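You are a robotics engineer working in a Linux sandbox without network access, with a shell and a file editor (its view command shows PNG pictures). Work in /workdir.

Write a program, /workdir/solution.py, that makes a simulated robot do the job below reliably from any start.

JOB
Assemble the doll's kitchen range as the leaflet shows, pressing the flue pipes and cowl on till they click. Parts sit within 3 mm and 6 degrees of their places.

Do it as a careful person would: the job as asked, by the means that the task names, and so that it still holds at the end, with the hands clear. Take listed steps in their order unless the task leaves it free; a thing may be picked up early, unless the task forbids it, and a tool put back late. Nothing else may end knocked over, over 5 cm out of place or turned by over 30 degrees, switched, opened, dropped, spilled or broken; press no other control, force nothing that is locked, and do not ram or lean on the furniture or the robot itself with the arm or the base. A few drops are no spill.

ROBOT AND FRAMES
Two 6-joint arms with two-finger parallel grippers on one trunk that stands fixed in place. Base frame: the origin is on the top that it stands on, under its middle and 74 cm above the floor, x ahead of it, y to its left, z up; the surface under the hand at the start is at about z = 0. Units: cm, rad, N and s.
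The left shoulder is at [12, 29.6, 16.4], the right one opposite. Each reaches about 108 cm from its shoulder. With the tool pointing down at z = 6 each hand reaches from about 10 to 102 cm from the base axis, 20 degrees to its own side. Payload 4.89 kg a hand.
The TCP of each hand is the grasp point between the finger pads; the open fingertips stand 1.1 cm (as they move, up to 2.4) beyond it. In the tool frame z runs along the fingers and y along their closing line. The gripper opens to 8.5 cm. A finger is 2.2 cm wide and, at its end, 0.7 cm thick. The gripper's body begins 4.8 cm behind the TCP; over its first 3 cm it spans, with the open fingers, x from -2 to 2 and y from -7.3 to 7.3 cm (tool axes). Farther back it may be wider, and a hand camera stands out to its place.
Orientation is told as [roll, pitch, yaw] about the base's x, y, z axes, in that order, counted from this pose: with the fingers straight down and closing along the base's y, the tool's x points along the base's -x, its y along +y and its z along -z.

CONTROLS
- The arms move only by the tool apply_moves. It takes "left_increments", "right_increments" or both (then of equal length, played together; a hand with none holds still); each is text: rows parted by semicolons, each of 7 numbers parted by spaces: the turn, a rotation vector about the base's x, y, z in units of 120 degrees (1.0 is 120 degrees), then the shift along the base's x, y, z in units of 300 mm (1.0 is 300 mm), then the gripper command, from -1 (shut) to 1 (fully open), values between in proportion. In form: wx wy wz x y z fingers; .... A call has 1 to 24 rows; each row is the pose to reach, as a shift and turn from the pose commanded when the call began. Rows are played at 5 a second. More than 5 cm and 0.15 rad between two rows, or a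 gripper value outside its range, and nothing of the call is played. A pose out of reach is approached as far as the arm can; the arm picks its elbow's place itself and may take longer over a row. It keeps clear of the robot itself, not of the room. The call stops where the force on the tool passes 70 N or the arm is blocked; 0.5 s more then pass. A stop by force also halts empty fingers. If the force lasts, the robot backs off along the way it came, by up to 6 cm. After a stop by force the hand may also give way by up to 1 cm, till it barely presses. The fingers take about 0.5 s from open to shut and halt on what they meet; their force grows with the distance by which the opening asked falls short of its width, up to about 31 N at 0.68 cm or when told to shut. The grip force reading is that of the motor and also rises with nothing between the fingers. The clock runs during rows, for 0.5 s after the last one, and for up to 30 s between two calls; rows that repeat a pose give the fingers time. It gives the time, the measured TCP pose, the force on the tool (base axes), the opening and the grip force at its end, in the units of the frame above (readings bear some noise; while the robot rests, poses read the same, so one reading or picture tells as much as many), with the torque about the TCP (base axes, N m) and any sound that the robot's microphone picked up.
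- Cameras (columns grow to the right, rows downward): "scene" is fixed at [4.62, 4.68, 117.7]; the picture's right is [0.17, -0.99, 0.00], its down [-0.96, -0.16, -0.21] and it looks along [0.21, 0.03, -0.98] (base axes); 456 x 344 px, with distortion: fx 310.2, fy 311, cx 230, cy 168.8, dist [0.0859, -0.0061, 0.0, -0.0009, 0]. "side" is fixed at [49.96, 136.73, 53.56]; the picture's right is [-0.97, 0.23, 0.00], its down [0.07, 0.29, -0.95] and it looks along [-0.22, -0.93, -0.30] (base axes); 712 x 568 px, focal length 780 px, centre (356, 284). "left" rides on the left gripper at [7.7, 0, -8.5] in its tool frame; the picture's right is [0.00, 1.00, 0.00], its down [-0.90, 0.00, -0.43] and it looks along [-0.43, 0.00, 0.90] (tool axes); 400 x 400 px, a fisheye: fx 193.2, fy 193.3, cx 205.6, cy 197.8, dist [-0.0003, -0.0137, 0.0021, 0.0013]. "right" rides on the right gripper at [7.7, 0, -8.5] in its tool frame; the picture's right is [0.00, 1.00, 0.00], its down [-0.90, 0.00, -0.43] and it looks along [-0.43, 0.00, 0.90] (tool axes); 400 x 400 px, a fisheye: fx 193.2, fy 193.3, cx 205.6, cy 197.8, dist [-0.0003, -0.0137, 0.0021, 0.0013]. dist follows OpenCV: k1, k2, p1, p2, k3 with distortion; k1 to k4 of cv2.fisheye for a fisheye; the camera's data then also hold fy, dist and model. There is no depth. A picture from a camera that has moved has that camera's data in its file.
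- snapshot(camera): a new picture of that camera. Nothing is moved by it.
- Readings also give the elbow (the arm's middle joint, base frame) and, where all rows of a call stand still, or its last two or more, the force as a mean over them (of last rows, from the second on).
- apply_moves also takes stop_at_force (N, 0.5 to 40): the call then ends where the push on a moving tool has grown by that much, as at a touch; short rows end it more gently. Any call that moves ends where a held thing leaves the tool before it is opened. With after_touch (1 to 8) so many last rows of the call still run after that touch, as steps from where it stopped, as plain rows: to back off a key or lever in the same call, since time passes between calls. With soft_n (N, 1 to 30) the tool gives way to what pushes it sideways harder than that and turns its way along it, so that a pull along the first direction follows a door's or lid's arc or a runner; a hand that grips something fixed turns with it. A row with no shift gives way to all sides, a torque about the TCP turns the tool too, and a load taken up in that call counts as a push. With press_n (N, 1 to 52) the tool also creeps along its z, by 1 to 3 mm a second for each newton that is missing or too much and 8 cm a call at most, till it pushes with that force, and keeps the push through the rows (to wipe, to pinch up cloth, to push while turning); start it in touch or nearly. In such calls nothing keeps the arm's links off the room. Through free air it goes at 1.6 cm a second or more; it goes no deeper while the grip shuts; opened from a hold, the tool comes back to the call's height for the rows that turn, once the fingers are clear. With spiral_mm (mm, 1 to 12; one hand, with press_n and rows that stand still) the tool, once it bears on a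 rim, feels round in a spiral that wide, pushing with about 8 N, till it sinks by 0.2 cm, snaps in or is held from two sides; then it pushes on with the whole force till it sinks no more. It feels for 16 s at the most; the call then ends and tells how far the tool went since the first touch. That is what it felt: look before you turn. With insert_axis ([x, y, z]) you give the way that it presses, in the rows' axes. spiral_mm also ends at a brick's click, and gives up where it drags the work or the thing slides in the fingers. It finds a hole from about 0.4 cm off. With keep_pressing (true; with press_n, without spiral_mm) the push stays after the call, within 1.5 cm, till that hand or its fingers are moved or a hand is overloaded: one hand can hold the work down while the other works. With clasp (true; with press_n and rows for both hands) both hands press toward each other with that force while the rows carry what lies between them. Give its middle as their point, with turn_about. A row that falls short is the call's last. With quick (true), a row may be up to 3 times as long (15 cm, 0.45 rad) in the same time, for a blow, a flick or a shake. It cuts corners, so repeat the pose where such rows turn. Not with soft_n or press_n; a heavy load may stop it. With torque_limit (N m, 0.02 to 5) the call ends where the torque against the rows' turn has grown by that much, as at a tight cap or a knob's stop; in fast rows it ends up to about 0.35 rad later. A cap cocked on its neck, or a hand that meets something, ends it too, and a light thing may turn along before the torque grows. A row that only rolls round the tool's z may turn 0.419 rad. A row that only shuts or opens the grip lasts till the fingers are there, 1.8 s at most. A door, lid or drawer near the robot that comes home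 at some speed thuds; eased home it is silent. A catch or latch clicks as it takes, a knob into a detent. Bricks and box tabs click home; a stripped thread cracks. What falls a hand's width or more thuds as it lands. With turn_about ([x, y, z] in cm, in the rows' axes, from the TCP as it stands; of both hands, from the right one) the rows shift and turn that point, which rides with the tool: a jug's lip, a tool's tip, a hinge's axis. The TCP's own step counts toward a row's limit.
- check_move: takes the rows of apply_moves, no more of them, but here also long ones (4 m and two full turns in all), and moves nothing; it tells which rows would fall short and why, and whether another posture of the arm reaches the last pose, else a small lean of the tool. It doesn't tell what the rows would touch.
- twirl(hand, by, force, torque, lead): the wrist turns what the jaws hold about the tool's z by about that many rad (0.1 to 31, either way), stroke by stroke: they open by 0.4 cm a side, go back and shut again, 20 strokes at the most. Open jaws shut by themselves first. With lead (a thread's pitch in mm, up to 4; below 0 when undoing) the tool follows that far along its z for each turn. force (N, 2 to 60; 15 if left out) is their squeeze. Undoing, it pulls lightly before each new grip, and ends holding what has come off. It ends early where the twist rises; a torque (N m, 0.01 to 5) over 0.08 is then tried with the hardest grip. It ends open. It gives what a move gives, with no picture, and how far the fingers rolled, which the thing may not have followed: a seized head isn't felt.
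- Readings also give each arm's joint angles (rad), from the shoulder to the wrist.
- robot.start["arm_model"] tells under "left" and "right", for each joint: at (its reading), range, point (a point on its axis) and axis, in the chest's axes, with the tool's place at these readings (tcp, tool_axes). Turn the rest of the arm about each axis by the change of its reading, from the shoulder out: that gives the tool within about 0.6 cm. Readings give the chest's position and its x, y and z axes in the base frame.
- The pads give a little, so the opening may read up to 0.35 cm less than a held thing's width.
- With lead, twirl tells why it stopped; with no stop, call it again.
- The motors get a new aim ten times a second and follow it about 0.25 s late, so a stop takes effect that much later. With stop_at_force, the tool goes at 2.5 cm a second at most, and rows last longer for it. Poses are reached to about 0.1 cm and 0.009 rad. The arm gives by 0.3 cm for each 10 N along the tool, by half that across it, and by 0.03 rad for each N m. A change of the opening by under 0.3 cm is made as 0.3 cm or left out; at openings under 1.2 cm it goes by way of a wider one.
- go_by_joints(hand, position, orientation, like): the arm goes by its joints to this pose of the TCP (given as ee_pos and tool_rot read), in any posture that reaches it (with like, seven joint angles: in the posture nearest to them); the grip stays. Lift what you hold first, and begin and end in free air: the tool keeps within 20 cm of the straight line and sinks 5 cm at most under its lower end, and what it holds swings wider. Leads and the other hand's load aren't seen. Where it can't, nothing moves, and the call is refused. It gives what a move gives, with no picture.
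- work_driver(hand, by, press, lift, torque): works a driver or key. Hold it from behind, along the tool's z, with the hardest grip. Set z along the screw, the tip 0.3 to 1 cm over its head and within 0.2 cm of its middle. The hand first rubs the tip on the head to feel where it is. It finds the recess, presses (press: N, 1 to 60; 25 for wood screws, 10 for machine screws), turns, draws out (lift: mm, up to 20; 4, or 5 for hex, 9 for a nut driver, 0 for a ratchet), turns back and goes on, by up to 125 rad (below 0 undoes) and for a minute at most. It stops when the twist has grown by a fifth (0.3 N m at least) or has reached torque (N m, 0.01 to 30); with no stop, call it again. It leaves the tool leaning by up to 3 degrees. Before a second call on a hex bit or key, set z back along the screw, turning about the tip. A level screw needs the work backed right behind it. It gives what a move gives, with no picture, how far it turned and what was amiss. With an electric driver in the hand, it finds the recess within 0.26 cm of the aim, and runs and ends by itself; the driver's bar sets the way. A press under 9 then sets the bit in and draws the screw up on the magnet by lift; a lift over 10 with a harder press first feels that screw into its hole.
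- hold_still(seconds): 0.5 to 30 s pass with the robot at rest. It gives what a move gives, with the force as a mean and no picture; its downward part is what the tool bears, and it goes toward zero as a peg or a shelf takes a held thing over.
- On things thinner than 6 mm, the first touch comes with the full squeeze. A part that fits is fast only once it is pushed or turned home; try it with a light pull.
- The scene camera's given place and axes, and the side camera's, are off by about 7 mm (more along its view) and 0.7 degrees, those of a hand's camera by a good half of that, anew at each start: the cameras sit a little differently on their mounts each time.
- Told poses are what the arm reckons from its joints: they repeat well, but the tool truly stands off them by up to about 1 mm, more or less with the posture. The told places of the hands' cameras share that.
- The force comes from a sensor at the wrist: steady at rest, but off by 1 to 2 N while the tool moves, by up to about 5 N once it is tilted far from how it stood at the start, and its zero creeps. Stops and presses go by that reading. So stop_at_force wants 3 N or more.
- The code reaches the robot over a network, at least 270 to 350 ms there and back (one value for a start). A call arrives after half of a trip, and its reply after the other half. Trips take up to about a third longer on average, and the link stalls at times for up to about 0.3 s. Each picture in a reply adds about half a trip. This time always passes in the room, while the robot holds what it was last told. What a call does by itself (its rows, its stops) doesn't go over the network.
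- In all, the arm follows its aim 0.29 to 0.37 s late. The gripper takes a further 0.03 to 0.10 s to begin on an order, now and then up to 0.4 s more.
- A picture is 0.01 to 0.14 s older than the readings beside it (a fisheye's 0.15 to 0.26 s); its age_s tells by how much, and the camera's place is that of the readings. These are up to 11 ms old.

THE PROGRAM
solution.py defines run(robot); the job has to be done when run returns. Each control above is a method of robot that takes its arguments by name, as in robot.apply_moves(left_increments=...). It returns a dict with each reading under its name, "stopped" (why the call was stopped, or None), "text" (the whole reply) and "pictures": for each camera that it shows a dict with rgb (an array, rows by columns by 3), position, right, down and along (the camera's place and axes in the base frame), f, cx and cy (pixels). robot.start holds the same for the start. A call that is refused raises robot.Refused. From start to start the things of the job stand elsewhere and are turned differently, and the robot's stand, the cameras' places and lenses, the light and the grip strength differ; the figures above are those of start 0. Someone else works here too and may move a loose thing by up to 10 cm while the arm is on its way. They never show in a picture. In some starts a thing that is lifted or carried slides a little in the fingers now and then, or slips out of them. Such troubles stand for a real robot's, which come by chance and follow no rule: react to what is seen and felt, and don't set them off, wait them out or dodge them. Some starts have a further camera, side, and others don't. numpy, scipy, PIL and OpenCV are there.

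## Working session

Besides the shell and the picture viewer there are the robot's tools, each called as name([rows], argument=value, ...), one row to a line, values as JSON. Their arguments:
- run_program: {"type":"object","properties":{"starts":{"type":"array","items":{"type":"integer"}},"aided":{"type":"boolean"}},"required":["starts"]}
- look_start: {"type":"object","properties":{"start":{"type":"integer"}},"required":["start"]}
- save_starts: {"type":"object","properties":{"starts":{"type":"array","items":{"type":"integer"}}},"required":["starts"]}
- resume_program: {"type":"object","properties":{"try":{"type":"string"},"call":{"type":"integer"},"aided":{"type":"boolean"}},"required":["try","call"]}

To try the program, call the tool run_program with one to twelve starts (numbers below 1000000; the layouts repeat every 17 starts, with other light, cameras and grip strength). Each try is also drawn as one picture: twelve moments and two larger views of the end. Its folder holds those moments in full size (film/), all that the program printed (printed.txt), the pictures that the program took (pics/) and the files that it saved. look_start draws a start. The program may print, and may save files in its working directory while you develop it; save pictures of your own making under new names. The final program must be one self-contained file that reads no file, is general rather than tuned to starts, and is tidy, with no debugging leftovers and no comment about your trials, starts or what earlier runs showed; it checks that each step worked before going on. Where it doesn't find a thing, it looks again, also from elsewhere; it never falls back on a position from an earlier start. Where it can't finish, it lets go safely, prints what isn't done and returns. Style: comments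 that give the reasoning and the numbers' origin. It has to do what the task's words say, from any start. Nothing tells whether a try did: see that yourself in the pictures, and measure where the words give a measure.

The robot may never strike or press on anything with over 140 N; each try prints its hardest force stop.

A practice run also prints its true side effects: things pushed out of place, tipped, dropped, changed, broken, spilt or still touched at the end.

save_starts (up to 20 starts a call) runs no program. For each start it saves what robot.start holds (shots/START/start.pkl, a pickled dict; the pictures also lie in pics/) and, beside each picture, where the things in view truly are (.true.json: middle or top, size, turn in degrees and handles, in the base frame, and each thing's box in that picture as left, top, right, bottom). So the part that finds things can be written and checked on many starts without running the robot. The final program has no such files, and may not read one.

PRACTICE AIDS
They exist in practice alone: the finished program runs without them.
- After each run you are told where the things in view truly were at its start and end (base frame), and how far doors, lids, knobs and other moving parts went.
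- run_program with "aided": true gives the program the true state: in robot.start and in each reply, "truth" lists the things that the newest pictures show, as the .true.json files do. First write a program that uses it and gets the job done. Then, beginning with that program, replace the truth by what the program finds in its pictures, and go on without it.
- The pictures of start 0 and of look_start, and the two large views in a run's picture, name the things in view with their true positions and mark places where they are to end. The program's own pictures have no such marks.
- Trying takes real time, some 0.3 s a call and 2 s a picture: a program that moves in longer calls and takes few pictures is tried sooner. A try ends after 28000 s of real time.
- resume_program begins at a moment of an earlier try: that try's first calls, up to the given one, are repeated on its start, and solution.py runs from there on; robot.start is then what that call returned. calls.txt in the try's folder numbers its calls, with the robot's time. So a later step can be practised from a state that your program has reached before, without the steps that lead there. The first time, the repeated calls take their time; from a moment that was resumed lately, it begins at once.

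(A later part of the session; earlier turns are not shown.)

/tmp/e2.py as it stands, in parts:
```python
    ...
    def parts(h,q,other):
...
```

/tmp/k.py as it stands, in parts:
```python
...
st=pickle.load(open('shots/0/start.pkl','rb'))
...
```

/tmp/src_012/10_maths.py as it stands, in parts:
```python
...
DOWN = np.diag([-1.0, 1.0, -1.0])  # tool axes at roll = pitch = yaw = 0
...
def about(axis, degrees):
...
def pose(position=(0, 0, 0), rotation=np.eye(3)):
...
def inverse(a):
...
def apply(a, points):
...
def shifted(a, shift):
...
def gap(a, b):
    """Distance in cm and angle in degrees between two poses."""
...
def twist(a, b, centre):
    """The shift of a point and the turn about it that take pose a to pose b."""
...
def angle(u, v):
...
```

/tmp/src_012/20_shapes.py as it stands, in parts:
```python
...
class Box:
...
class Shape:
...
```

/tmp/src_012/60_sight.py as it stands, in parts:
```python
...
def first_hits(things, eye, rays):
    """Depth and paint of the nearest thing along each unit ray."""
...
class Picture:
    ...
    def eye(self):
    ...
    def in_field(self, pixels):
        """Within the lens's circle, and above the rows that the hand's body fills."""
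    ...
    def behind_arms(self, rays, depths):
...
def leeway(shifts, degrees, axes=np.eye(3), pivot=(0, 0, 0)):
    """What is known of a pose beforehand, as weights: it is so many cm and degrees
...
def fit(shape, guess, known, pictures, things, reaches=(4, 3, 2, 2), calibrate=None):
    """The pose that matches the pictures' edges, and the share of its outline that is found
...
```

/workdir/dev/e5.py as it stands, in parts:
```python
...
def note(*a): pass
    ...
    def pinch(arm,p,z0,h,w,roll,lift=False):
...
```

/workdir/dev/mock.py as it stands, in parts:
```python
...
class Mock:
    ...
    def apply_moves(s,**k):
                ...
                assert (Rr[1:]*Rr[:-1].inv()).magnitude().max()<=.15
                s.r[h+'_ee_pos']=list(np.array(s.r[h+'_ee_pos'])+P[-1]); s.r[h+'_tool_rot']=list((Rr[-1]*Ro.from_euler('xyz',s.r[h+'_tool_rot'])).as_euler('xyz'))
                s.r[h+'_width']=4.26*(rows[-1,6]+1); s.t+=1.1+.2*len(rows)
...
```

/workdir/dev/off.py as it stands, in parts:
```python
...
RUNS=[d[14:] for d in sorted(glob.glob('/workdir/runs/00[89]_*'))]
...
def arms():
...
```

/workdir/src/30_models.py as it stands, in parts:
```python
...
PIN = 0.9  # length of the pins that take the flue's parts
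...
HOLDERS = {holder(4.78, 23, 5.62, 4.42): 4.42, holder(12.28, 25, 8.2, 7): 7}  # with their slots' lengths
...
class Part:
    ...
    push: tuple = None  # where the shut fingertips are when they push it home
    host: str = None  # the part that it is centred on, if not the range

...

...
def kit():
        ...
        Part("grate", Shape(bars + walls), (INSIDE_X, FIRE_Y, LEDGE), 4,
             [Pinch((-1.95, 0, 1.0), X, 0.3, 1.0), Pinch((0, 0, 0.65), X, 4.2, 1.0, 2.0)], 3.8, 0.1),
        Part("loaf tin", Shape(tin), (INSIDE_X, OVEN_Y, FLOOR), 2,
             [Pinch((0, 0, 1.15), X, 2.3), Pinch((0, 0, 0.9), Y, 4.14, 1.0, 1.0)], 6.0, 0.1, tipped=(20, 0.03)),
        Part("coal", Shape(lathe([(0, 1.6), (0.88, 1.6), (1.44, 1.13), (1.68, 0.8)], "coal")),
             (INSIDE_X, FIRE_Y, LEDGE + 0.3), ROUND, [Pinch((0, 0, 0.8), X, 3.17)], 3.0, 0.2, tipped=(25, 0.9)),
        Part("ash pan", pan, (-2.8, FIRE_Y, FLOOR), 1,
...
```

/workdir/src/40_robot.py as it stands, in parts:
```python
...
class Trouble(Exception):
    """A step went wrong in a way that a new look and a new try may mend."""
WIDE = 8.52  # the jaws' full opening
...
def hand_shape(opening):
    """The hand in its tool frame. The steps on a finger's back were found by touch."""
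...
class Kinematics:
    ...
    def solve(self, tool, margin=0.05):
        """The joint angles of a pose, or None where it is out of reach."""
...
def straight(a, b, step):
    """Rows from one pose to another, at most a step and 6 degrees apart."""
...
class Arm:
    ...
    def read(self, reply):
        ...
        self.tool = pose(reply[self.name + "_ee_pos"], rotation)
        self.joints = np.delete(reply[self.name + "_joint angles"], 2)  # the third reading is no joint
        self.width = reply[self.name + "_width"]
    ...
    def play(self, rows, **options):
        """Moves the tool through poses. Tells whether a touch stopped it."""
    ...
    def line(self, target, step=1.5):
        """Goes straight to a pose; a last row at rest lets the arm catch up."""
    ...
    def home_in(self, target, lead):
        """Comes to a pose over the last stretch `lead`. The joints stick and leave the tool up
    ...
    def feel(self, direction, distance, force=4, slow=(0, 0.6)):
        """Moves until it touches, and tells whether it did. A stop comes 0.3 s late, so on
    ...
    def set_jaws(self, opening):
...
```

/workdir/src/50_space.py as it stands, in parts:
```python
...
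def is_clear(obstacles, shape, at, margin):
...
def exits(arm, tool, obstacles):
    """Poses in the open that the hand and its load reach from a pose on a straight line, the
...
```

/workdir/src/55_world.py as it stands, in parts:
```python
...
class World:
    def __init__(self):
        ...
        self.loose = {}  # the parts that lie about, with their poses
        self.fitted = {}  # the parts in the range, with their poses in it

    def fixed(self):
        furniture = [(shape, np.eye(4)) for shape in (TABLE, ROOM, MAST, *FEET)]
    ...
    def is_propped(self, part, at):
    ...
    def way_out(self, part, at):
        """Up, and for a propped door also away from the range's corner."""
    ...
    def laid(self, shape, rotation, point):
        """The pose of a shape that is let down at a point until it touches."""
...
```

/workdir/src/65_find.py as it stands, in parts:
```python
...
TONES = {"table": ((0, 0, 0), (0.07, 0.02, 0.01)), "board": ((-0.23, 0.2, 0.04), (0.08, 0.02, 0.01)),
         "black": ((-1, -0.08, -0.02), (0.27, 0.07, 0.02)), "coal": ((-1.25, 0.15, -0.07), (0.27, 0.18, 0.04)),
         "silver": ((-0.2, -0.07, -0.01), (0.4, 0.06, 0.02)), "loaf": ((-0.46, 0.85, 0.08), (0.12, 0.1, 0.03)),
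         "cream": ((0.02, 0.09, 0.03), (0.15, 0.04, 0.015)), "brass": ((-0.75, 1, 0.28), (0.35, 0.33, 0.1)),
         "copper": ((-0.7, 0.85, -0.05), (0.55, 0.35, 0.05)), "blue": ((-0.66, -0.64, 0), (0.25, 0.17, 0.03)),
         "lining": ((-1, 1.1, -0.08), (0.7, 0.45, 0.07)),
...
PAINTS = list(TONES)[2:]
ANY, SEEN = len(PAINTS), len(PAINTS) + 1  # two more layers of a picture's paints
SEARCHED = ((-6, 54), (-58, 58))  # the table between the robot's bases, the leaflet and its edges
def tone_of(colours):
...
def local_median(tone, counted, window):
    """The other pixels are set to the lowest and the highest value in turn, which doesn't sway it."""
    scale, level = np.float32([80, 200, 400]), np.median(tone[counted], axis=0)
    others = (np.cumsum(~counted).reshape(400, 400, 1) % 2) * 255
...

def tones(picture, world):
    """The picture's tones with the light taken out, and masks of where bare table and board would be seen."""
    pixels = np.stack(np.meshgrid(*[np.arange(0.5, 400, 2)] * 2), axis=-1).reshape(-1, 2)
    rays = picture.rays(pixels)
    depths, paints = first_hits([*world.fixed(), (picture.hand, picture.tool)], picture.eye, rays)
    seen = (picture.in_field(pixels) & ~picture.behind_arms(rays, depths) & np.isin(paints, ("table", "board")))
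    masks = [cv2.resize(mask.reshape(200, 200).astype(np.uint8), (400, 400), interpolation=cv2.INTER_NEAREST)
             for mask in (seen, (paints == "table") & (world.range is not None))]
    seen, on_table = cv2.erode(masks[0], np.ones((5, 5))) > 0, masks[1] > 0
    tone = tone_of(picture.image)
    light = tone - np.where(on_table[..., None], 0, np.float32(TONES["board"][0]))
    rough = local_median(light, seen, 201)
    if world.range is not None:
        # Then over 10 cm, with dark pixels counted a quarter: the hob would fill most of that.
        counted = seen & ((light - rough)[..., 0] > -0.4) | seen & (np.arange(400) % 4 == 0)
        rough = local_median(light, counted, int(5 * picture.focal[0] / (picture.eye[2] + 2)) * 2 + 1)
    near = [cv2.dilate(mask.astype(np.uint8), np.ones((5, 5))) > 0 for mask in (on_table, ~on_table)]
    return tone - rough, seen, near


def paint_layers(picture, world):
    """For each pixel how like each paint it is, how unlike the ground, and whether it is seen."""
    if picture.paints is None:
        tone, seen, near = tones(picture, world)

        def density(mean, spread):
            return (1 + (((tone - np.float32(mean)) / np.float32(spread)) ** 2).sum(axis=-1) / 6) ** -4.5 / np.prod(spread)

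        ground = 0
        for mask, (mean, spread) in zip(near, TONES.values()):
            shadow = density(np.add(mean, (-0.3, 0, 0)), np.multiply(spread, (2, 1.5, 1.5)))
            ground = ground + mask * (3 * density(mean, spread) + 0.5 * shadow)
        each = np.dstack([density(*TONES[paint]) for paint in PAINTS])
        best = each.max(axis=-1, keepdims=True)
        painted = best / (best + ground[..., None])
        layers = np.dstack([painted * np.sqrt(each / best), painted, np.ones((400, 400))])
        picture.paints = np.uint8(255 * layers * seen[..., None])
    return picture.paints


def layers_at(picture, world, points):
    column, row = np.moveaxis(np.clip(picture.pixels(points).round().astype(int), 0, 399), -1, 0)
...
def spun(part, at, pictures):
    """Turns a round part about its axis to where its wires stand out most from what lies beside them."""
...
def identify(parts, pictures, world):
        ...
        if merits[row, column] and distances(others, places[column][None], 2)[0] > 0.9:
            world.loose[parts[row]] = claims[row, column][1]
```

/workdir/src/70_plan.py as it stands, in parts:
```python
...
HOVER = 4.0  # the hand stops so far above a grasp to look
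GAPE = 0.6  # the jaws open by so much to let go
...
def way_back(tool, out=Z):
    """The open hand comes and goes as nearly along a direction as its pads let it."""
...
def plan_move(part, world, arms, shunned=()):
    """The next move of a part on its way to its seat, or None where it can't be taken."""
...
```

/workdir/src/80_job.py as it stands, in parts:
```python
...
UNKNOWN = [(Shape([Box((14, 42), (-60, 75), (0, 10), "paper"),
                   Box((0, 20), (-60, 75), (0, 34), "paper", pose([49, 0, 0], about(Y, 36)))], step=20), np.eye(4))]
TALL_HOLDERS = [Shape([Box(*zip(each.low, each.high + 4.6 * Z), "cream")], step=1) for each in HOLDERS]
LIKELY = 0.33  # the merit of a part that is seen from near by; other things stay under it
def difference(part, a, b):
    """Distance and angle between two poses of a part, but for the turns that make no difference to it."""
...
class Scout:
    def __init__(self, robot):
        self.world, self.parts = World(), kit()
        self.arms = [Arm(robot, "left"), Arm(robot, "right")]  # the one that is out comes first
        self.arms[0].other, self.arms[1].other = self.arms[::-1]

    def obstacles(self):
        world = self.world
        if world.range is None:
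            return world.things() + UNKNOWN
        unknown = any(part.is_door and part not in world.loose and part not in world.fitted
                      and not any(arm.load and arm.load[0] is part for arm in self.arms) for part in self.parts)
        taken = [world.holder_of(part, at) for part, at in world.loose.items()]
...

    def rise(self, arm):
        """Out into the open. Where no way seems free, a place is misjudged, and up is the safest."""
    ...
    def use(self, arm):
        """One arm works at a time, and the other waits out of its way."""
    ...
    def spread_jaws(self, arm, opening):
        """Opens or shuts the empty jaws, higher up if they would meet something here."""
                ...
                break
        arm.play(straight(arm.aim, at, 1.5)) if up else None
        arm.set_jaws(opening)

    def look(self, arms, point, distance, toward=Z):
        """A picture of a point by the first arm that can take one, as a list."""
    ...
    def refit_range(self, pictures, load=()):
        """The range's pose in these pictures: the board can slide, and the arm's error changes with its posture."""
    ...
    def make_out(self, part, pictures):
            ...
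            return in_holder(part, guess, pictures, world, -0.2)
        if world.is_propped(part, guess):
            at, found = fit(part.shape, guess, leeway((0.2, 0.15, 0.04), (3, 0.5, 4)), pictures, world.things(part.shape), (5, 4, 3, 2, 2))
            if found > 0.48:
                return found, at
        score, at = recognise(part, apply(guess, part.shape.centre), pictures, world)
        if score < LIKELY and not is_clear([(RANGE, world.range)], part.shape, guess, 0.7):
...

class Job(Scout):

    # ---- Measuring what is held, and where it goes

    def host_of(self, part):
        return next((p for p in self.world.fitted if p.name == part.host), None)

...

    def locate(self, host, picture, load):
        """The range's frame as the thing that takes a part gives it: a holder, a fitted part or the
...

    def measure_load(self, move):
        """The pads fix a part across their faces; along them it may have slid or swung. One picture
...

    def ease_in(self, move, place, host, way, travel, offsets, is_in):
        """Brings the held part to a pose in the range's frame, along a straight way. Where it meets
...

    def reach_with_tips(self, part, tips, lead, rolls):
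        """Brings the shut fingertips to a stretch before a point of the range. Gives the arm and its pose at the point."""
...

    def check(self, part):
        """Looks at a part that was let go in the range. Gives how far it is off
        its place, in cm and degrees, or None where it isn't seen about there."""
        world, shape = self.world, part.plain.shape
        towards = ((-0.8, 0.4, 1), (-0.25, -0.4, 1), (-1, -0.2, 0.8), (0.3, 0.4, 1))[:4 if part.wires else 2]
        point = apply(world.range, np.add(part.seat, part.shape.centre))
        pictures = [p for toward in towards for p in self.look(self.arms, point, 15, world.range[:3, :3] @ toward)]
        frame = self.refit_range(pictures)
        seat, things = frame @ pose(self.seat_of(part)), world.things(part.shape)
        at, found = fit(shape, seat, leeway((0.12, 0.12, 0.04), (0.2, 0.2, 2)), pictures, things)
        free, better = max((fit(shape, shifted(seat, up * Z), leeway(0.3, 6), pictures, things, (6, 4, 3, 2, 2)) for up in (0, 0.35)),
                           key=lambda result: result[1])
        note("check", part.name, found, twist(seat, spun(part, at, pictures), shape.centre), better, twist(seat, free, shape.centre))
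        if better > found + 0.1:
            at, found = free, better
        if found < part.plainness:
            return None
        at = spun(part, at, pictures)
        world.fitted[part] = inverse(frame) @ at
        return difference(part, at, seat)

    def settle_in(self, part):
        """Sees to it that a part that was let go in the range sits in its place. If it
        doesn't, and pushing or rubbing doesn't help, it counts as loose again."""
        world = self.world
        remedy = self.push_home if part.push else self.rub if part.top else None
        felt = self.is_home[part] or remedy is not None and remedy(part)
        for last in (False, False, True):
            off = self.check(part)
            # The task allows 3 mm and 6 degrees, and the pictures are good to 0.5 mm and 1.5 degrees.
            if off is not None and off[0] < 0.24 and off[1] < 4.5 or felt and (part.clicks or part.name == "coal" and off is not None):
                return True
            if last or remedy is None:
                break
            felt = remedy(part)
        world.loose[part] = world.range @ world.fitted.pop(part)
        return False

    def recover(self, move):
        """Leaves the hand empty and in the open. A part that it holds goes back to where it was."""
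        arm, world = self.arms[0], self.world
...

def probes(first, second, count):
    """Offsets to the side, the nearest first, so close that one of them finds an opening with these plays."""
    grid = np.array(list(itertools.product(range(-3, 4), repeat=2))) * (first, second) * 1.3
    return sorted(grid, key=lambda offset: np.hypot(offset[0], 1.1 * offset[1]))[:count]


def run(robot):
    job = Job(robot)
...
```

```bash
cd /workdir && python3 - <<'E'
def sub(f,a,b,n=1):
    s=open(f).read(); assert s.count(a)>=1,(f,a); s=s.replace(a,b) if n==0 else s.replace(a,b,n); open(f,'w').write(s)
def cut(f,a,b,new):
    s=open(f).read(); i=s.index(a); j=s.index(b,i); open(f,'w').write(s[:i]+new+s[j:])
f='src/80_job.py'
sub(f,'''TALL_HOLDERS = [Shape([Box(*zip(each.low, each.high + 4.6 * Z), "cream")], step=1) for each in HOLDERS]''',
'''STANDING_DOOR = Shape([Box((11.1, 13.5), (21, 29), (0, 5.8), "cream")], step=1)''')
cut(f,"    def obstacles(self):","    def rise(",'''    def obstacles(self):
        if self.world.range is None:
            return self.world.things() + UNKNOWN
        return self.world.things() + [(STANDING_DOOR, self.world.range)] * ("oven door" not in self.world.met)

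''')
sub(f,'''        arm.play(straight(arm.aim, at, 1.5)) if up else None
''','''        if up:
            arm.line(at)
''')
sub(f,'''        if world.is_propped(part, guess):
            at, found = fit(part.shape, guess, leeway((0.2, 0.15, 0.04), (3, 0.5, 4)), pictures, world.things(part.shape), (5, 4, 3, 2, 2))
            if found > 0.48:
                return found, at
''','''        if world.is_propped(part, guess) or apply(guess, part.shape.skin)[:, 2].min() > 3:  # it is at or on the range
            at, found = fit(part.plain.shape, guess, leeway((0.2, 0.15, 0.04), (3, 1, 4)), pictures, world.things(part.shape), (5, 4, 3, 2, 2))
            if found > 0.48:
                return found, spun(part, at, pictures)
''')
sub(f,'''class Job(Scout):

''','''class Job(Scout):
    def __init__(self, robot):
        super().__init__(robot)
        self.short = set()  # the parts that were let go before they were home

''')
cut(f,"    def __init__(self, robot):\n        super().__init__(robot)\n        self.is_home","def probes","")
cut(f,"    def locate(","    def measure_load",'''    def locate(self, host, picture, part):
        """The range's frame as the thing that takes a held part gives it: a fitted part or the
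        range itself. Seen in one picture with the held part, the arm's own error drops out."""
        world, arm = self.world, picture.arm
        load = [(part.plain.shape, arm.tool @ arm.load[1])]
        frame = self.refit_range([picture], load)
        if host is None:
            return frame
        guess, shape = frame @ pose(world.fitted[host][:3, 3]), host.plain.shape
        if host.name == "hob":  # the others are round
            guess = frame @ world.fitted[host]
        at, found = fit(shape, guess, leeway((0.08, 0.08, 0.02), (0.1, 0.1, 0.4)), [picture], world.things(host.shape) + load)
        note("host", found, twist(guess, at, shape.centre))
        return (at if found > 0.4 else guess) @ inverse(pose(host.seat))

''')
cut(f,"    def ease_in(","    def reach_with_tips",'''    def set_down(self, move, place, blind=False):
        """Lowers the held part onto a pose in the range's frame, and leaves it there."""
        arm, part, world = move.arm, move.grasp.part, self.world
        frame, out = world.range, world.way_out(part, world.range @ place)
        self.travel(arm, shifted(frame @ place @ inverse(arm.load[1]), HOVER * out))
        if not blind:
            picture = self.measure_load(move)
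            if out[2] < 1:  # a propped door is let go just short of the wall, and tips against it
                frame = shifted(self.locate(None, picture, part), 0.12 * np.sign(out[1]) * frame[:3, 1])
        goal, lead = frame @ place @ inverse(arm.load[1]), HOVER - 0.6 if blind else 1.5
        arm.home_in(shifted(goal, lead * out), -0.6 * out)
        touched = arm.feel(-out, lead + 0.15, 3, (0, 1))
        note("set down", touched, twist(goal, arm.tool, np.zeros(3)), arm.force)
        world.loose[part] = world.range @ place
        self.let_go(move, out)

    def ease_in(self, move):
        """Brings the held part to its seat along a straight way. Where it meets a rim, it is
        drawn back and tried a little to the side. Tells how far it stays from the way's end."""
        arm, part, world = move.arm, move.grasp.part, self.world
        out, travel = world.range[:3, :3] @ part.out, part.travel - move.grasp.pinch.short
        if part.out[2]:
            offsets, beyond = probes(part.play * X, part.play * Y, 13 if part.is_door else 9), 0.25
        else:  # the pan is carried just above the floor, and has more play that way
            offsets, beyond = probes(0.13 * Z, 0.08 * Y, 9) + 0.08 * Z, 0
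        self.travel(arm, shifted(world.range @ move.end @ inverse(arm.load[1]), (travel + part.lead) * out + 0.25 * Z))
        for offset in offsets:
            frame = self.locate(self.host_of(part), self.measure_load(move), part)
            goal = frame @ shifted(move.end, offset) @ inverse(arm.load[1])

            def left():
                return (arm.tool[:3, 3] - goal[:3, 3]) @ out

            arm.home_in(shifted(goal, (travel + 0.25) * out), -0.35 * out)
            entry = twist(shifted(goal, (travel + 0.25) * out), arm.tool, np.zeros(3))
            touched = arm.feel(-out, travel + 0.25 + beyond, 3.5, (0.7, 0.75))
            note("probe", offset, touched, left(), entry, twist(goal, arm.tool, np.zeros(3)), arm.force, arm.width)
            if part.clicks and 0.55 < left() < PIN:  # on the pin's chamfer, which wants a firmer push
                before = left()
                arm.line(shifted(arm.aim, -0.25 * out), 0.1)
                if left() < before - 0.1:
                    touched = arm.feel(-out, 0.8, 3.5, (0.8, 0))
                note("leant", touched, left(), arm.force)
            # A pipe stops at its catch. A door or the pan is guided after 1.2 cm, and can be pushed from there.
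            if touched and left() < 0.55 if part.clicks else left() < 0.22 or part.push and travel - left() > 1.2:
                return left()
            arm.line(shifted(arm.aim, (travel + part.lead - left()) * out), 0.6)
        raise Trouble(f"the {part.name} did not go in")

    def insert(self, move):
        arm, part = move.arm, move.grasp.part
        clicks, left = arm.clicks, self.ease_in(move) + move.grasp.pinch.short
        if part.clicks and arm.clicks == clicks:
            self.press(arm, Z, 32)
        self.world.fitted[part] = pose(self.seat_of(part))
        # The coal falls the last of its way, and has more play than the task allows.
        if arm.clicks == clicks if part.clicks else part.push and left > 0.15 or part.name == "coal":
            self.short.add(part)
        self.let_go(move)

    def press(self, arm, out, force):
        """Pushes till it clicks or up to a force, by 6 N a step: the arm gives 0.3 cm for each 10 N."""
        start, rest, clicks = arm.tool, arm.force, arm.clicks
        for _ in range(8):
            arm.line(shifted(arm.aim, -0.2 * out), 0.1)
            gone = (start[:3, 3] - arm.tool[:3, 3]) @ out
            note("press", gone, arm.force - rest, arm.clicks - clicks, arm.width)
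            if arm.clicks > clicks or (arm.force - rest) @ out > force or arm.load and gone > 0.6:
                break
        arm.line(arm.tool)

''')
cut(f,"    def check(self, part):","def probes",'''    def check(self, part):
        """Looks at a part that was let go in the range, and tells whether it sits in its place."""
        world, shape = self.world, part.plain.shape
        towards = ((-0.8, 0.4, 1), (-0.25, -0.4, 1), (-1, -0.2, 0.8), (0.3, 0.4, 1))[:4 if part.wires else 2]
        point = apply(world.range, np.add(part.seat, part.shape.centre))
        pictures = [p for toward in towards for p in self.look(self.arms, point, 15, world.range[:3, :3] @ toward)]
        frame = self.refit_range(pictures)
        seat, things = frame @ pose(self.seat_of(part)), world.things(part.shape)
        at, found = fit(shape, seat, leeway((0.12, 0.12, 0.04), (0.2, 0.2, 2)), pictures, things)
        free, better = max((fit(shape, shifted(seat, up * Z), leeway(0.3, 6), pictures, things, (6, 4, 3, 2, 2)) for up in (0, 0.35)),
                           key=lambda result: result[1])
        note("check", part.name, found, twist(seat, spun(part, at, pictures), shape.centre), better, twist(seat, free, shape.centre))
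        if max(found, better) < 0.42:
            return False
        at = spun(part, free if better > found + 0.1 else at, pictures)
        world.fitted[part] = inverse(frame) @ at
        # The task allows 3 mm and 6 degrees, and the pictures are good to 0.5 mm and 1.5 degrees.
        return np.all(np.less(difference(part, at, seat), (0.25, 4.5)))

    def settle_in(self, part):
        """Sees to it that a part that was let go in the range sits in its place. If it
        doesn't, and pushing or rubbing doesn't help, it counts as loose again."""
        remedy = self.push_home if part.push else self.rub if part.top else None
        if part not in self.short and (self.check(part) or part.clicks):
            return True
        for last in (False, True) if remedy else ():
            felt, seen = remedy(part), self.check(part)
            if felt and seen or last and (felt or seen and not part.clicks):
                self.short.discard(part)
                return True
        self.short.discard(part)
        self.world.loose[part] = self.world.range @ self.world.fitted.pop(part)
        return False

    def clear_hand(self, move):
        """After a step that went wrong: a part that is still held goes back to where it was."""
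        arm, world = self.arms[0], self.world
        if arm.load:
            part, at = arm.load[0], arm.tool @ arm.load[1]
            middle = apply(at, part.shape.centre)
            if arm.width > 0.12 and gap(at, world.range @ move.start)[0] > 0.5:
                self.set_down(move, move.start, blind=True)
            elif arm.width > 0.12:
                world.loose[part] = at
            elif np.linalg.norm((apply(inverse(world.range), middle) - part.seat - part.shape.centre)[:2]) < 0.7:
                world.fitted[part] = pose(self.seat_of(part))  # it may have dropped into its place
                self.short |= {part} if part.push or part.top else set()
            else:
                world.loose[part] = world.laid(part.shape, at[:3, :3], middle * (1, 1, 0) + 2 * Z)
            arm.load = None
        if arm.opening == 0 and arm.width > 0.12:
            arm.set_jaws(max(1.3, arm.width + GAPE))

    def fit_part(self, part):
        world, shunned, move, reason = self.world, [], None, f"the {part.name} did not stay in its place"
        for _ in range(12):
            try:
                self.clear_hand(move)
                if part in world.fitted and self.settle_in(part):
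                    return
                self.find(part)
                move = plan_move(part, world, self.arms, shunned)
                if move is None:
                    self.shove(part)
                    continue
                note("move", part.name, move.arm.name, move.final, move.grasp.pinch.point, move.grasp.cost,
                     angle((move.start @ move.grasp.tool)[:3, 2], -Z), angle((move.end @ move.grasp.tool)[:3, 2], -Z))
                shunned.append(move.grasp)
                self.take(move)
                if move.final:
                    self.insert(move)
                else:
                    self.set_down(move, move.end)
            except Trouble as trouble:
                reason = str(trouble)
                note("trouble", reason)
        self.clear_hand(move)
        raise Trouble(reason)


''')
cut(f,"def probes","def run",'''def probes(first, second, count):
    """Offsets to the side, the nearest first, so close that one of them finds an opening with these two plays."""
    grid = 1.3 * np.array(list(itertools.product(range(-3, 4), repeat=2))) @ (first, second)
    return grid[np.argsort(np.linalg.norm(grid * (1, 1.1, 1), axis=1), kind="stable")[:count]]


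''')
f='src/55_world.py'
sub(f,'''        self.fitted = {}  # the parts in the range, with their poses in it
''','''        self.fitted = {}  # the parts in the range, with their poses in it
        self.met = set()  # the names of the parts that have been seen so far
''')
f='src/65_find.py'
sub(f,'''            world.loose[parts[row]] = claims[row, column][1]
''','''            world.loose[parts[row]] = claims[row, column][1]
            world.met.add(parts[row].name)
''')
cut(f,"def tones(picture","def layers_at",'''def tones(picture, world):
    """The picture's tones with the light taken out, and masks of where each kind of bare ground would be seen."""
    pixels = np.stack(np.meshgrid(*[np.arange(0.5, 400, 2)] * 2), axis=-1).reshape(-1, 2)
    rays = picture.rays(pixels)
    depths, paints = first_hits([*world.fixed(), (picture.hand, picture.tool)], picture.eye, rays)
    paints[~picture.in_field(pixels) | picture.behind_arms(rays, depths)] = ""
    if world.range is None:
        paints[paints == "table"] = "board"
    masks = {ground: cv2.resize(np.uint8(paints == ground).reshape(200, 200), (400, 400), interpolation=cv2.INTER_NEAREST)
             for ground in GROUNDS}
    tone = tone_of(picture.image)
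    light = tone - masks["board"][..., None] * np.float32(TONES["board"][0])
    pale = cv2.erode(masks["table"] + masks["board"], np.ones((5, 5))) > 0
    rough = local_median(light, pale, 201)
    if world.range is not None:
        # Then over 10 cm, with dark pixels counted a quarter: the hob would fill most of that.
        counted = pale & ((light - rough)[..., 0] > -0.4) | pale & (np.arange(400) % 4 == 0)
        rough = local_median(light, counted, int(5 * picture.focal[0] / (picture.eye[2] + 2)) * 2 + 1)
    return tone - rough, masks


def paint_layers(picture, world):
    """For each pixel how like each paint it is, how unlike the ground, and whether it is seen."""
    if picture.paints is None:
        tone, masks = tones(picture, world)

        def density(mean, spread):
            return (1 + (((tone - np.float32(mean)) / np.float32(spread)) ** 2).sum(axis=-1) / 6) ** -4.5 / np.prod(spread)

        ground = 1e-9
        for name, mask in masks.items():
            mean, spread = TONES[name]
            shadow = density(np.add(mean, (-0.3, 0, 0)), np.multiply(spread, (2, 1.5, 1.5)))
            ground = ground + cv2.dilate(mask, np.ones((5, 5))) * GROUNDS[name] * (density(mean, spread) + shadow / 6)
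        each = np.dstack([density(*TONES[paint]) for paint in PAINTS])
        best = each.max(axis=-1, keepdims=True)
        painted = best / (best + ground[..., None])
        layers = np.dstack([painted * np.sqrt(each / best), painted, np.ones((400, 400))])
        picture.paints = np.uint8(255 * layers * cv2.erode(sum(masks.values()), np.ones((5, 5)))[..., None])
    return picture.paints


''')
sub(f,'''ANY, SEEN =''','''GROUNDS = {"table": 3, "board": 3, "slate": 3, "black": 10}  # what parts may lie on, and how much likelier it is than a part
ANY, SEEN =''')
sub(f,'''    scale, level = np.float32([80, 200, 400]), np.median(tone[counted], axis=0)''','''    scale, level = np.float32([80, 200, 400]), np.median(tone[counted | ~counted.any()], axis=0)''')
f='src/30_models.py'
sub(f,'''    host: str = None''','''    top: float = 0  # its height in the middle, if the fingertips can rub it into place
    host: str = None''')
sub(f,"1.0, 2.0)], 3.8, 0.1),","1.0, 2.0)], 3.8, 0.1, top=0.3),")
sub(f,"tipped=(20, 0.03))","tipped=(20, 0.03), top=2.1)")
sub(f,"tipped=(25, 0.9))","tipped=(25, 0.9), top=1.7)")
E
cat dev/t_find.py; grep -n "def load" -A8 dev/vw.py
```

```text
exec(open('dev/off.py').read())
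cal=pickle.load(open('dev/cal.pkl','rb')); K=kit(); parts={p.name:p for p in K}; out={}
for run in [r for r in RUNS if r[9:] in sys.argv[1:] or len(sys.argv)<2]:
    A=arms(); P=pics(run,A,('survey',)); W=World(); t0=time.process_time()
    W.range=cal[run,'at']
    for h,a in A.items(): a.mount=cal[run,h]
    identify(K,P,W); tr={NAME[k]:v for k,v in P[-1].d['truth'].items() if k in NAME}; o=[]
    for p in K:
        c=np.array(tr[p.name]['centre']); at=W.loose.get(p)
        if at is None: o.append('MISSING '+p.name); continue
        d=np.linalg.norm((apply(at,p.shape.centre)-c)[:2]); t=angle(at[:3,2],Z)-tr[p.name]['tilt']
        if d>(1.0 if p.name=='kettle' else .45) or abs(t)>12 or p.name=='fire door' and at[2,1]>0: o.append('%s d%.1f t%d'%(p.name,d,t))
    print(run[9:],'%.0fs'%(time.process_time()-t0),' | '.join(o),flush=True)
    pickle.dump({p.name:at for p,at in W.loose.items()},open(f'dev/loose/loose{run[9:]}.pkl','wb'))
2:def load(run):
3-    f=open(f'/workdir/runs/{run}/shots.pkl','rb'); out=[]
4-    try:
5-        while 1: out.append(pickle.load(f))
6-    except (EOFError,pickle.UnpicklingError): pass
7-    return out[0] if isinstance(out[0],list) else out
8-def sheet(ims,cols,out):
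9-    h,w=ims[0].shape[:2]; rows=-(-len(ims)//cols)
10-    W=np.zeros((rows*h,cols*w,3),np.uint8)
```

```bash
cd /workdir && cp -r dev/loose dev/loose_old && (./py dev/t_find.py > /tmp/o_find.txt 2>&1 &) ; cat > dev/t_ways.py <<'E'
# whole job with perfect senses on a kinematic stand-in: finds planning failures and the time they take
exec(open('dev/off.py').read())
from mock import Mock
cal=pickle.load(open('dev/cal.pkl','rb')); nums=[a for a in sys.argv[1:] if a.isdigit()]
class M(Mock):
    def check_move(s,**k): return dict(text='')
    def apply_moves(s,**k):
        r=Mock.apply_moves(s,**k)
        for a in s.job.arms:
            q=a.kinematics.solve(pose(r[a.name+'_ee_pos'],Rotation.from_euler('xyz',r[a.name+'_tool_rot']).as_matrix()@DOWN),-.1)
            if q is not None: r[a.name+'_joint angles']=np.insert(q,2,0)
        return r
Picture=lambda arm: None
for run in [r for r in RUNS if r[9:] in nums or not nums]:
    R=M(0); J=R.job=Job(R); W=J.world; W.range=cal[run,'at']; L=pickle.load(open(f'dev/loose_old/loose{run[9:]}.pkl','rb')); W.loose={p:L[p.name] for p in J.parts}; W.met={'oven door'}
    o=[]; t0=time.process_time()
    for p in J.parts:
        t=time.process_time(); s=''
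        try:
            for _ in range(5):
                step='inspect'; tw=about(Z,20)@about(Y,25)@Z
                if W.is_propped(p,W.loose[p]): tw=W.way_out(p,W.loose[p])+.6*tw-.4*Z
                if not J.look(J.arms,apply(W.loose[p],p.shape.centre),17,tw): s+='NOVIEW '
                m=plan_move(p,W,J.arms)
                if m is None:
                    step='shove'; s+='shove '; J.shove(p); continue
                arm,g=m.arm,m.grasp; st=W.range@m.start; back=way_back(st@g.tool,W.way_out(p,st)); hover=shifted(st@g.tool,HOVER*back); J.use(arm); step='hover'
                J.spread_jaws(arm, WIDE if is_clear(J.obstacles(), hand_shape(8.5), hover, 1.0) else g.pinch.width + g.pinch.room); J.travel(arm,hover)
                arm.opening=g.pinch.width; arm.line(st@g.tool); arm.load=p,inverse(g.tool); del W.loose[p]; step='lift'
                if W.is_propped(p,st): arm.line(shifted(arm.aim,1.2*W.way_out(p,st)))
                if next(exits(arm,arm.aim,J.obstacles()),None) is None: s+='NOEXIT '
                J.rise(arm); end=W.range@m.end@g.tool; step='carry'
                out=W.range[:3,:3]@p.out*(p.travel-g.pinch.short+p.lead)+.25*Z if m.final else HOVER*W.way_out(p,W.range@m.end)
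                J.travel(arm,shifted(end,out)); arm.line(end)
                if m.final: W.fitted[p]=pose(p.seat)
                else: W.loose[p]=W.range@m.end
                J.let_go(m,Z if m.final else W.way_out(p,W.loose[p])); s+='%s%d%s'%(arm.name[0],p.pinches.index(g.pinch),'' if m.final else '>')
                if next(exits(arm,arm.aim,J.obstacles()),None) is None: s+='NOEXIT2 '
                if m.final: break
            step='remedy'
            if p.push: J.push_home(p)
            elif p.top: J.rub(p)
            step='check'
            for tw in ((-0.8, 0.4, 1), (-0.25, -0.4, 1), (-1, -0.2, 0.8), (0.3, 0.4, 1))[:4 if p.wires else 2]:
                if not J.look(J.arms,apply(W.range,np.add(p.seat,p.shape.centre)),15,tw): s+='NOCHECK '
        except Trouble as e:
            s+='!!%s: %s'%(step,e); W.loose.pop(p,None); W.fitted[p]=pose(p.seat)
            for a in J.arms: a.load=None; a.line(a.parked,4)
        dt=time.process_time()-t; o.append(p.name[:5]+':'+s+(' (%ds)'%dt if dt>15 else ''))
    print('L%d'%(int(run[9:])%17),'cpu %d sim %d calls %d'%(time.process_time()-t0,R.t,R.calls),' '.join(o),flush=True)
E
./py dev/t_ways.py 2 23 2>&1 | tail -20
```

```text
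L2 cpu 49 sim 851 calls 321 grate:r0 loaf :r0 coal:r0>r0 ash p:r1 oven :r3 fire :shove r1>r3 hob:r0 long :r1>r1 brass:r0>r0 cowl:r0 pot:!!hover: no free way was found for the left arm (19s) cover:l0 kettl:l0 lid:l0
L6 cpu 38 sim 767 calls 285 grate:!!hover: no free way was found for the right arm loaf :r0>r0 coal:r0 ash p:r4 oven :r3 fire :r1>r3 hob:r0 long :r1>r1 brass:r0 cowl:r0 pot:r5 cover:!!carry: no free way was found for the right arm kettl:r0 lid:r0
```

```bash
cd /workdir && wc -l src/*.py dev/*.py && cat /tmp/o_find.txt | tail -40
```

```text
    92 src/10_maths.py
   172 src/20_shapes.py
   192 src/30_models.py
   240 src/40_robot.py
   178 src/50_space.py
   134 src/55_world.py
   164 src/60_sight.py
   270 src/65_find.py
   201 src/70_plan.py
   518 src/80_job.py
    38 dev/base0.py
    66 dev/dims.py
    36 dev/e4.py
    39 dev/e5.py
    59 dev/kin0.py
    26 dev/lay.py
    50 dev/log.py
   133 dev/meas.py
    20 dev/mock.py
   136 dev/mv0.py
    36 dev/off.py
     1 dev/p0.py
    31 dev/p1.py
    27 dev/part.py
    28 dev/prb.py
    57 dev/prt.py
    16 dev/rng.py
    13 dev/show.py
    31 dev/t_bias.py
    23 dev/t_close.py
    37 dev/t_diag.py
    14 dev/t_find.py
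    23 dev/t_plan.py
    25 dev/t_rests.py
    16 dev/t_slide.py
    18 dev/t_spin.py
    50 dev/t_ways.py
    26 dev/vw.py
  3236 total
2 57s 
23 62s 
```

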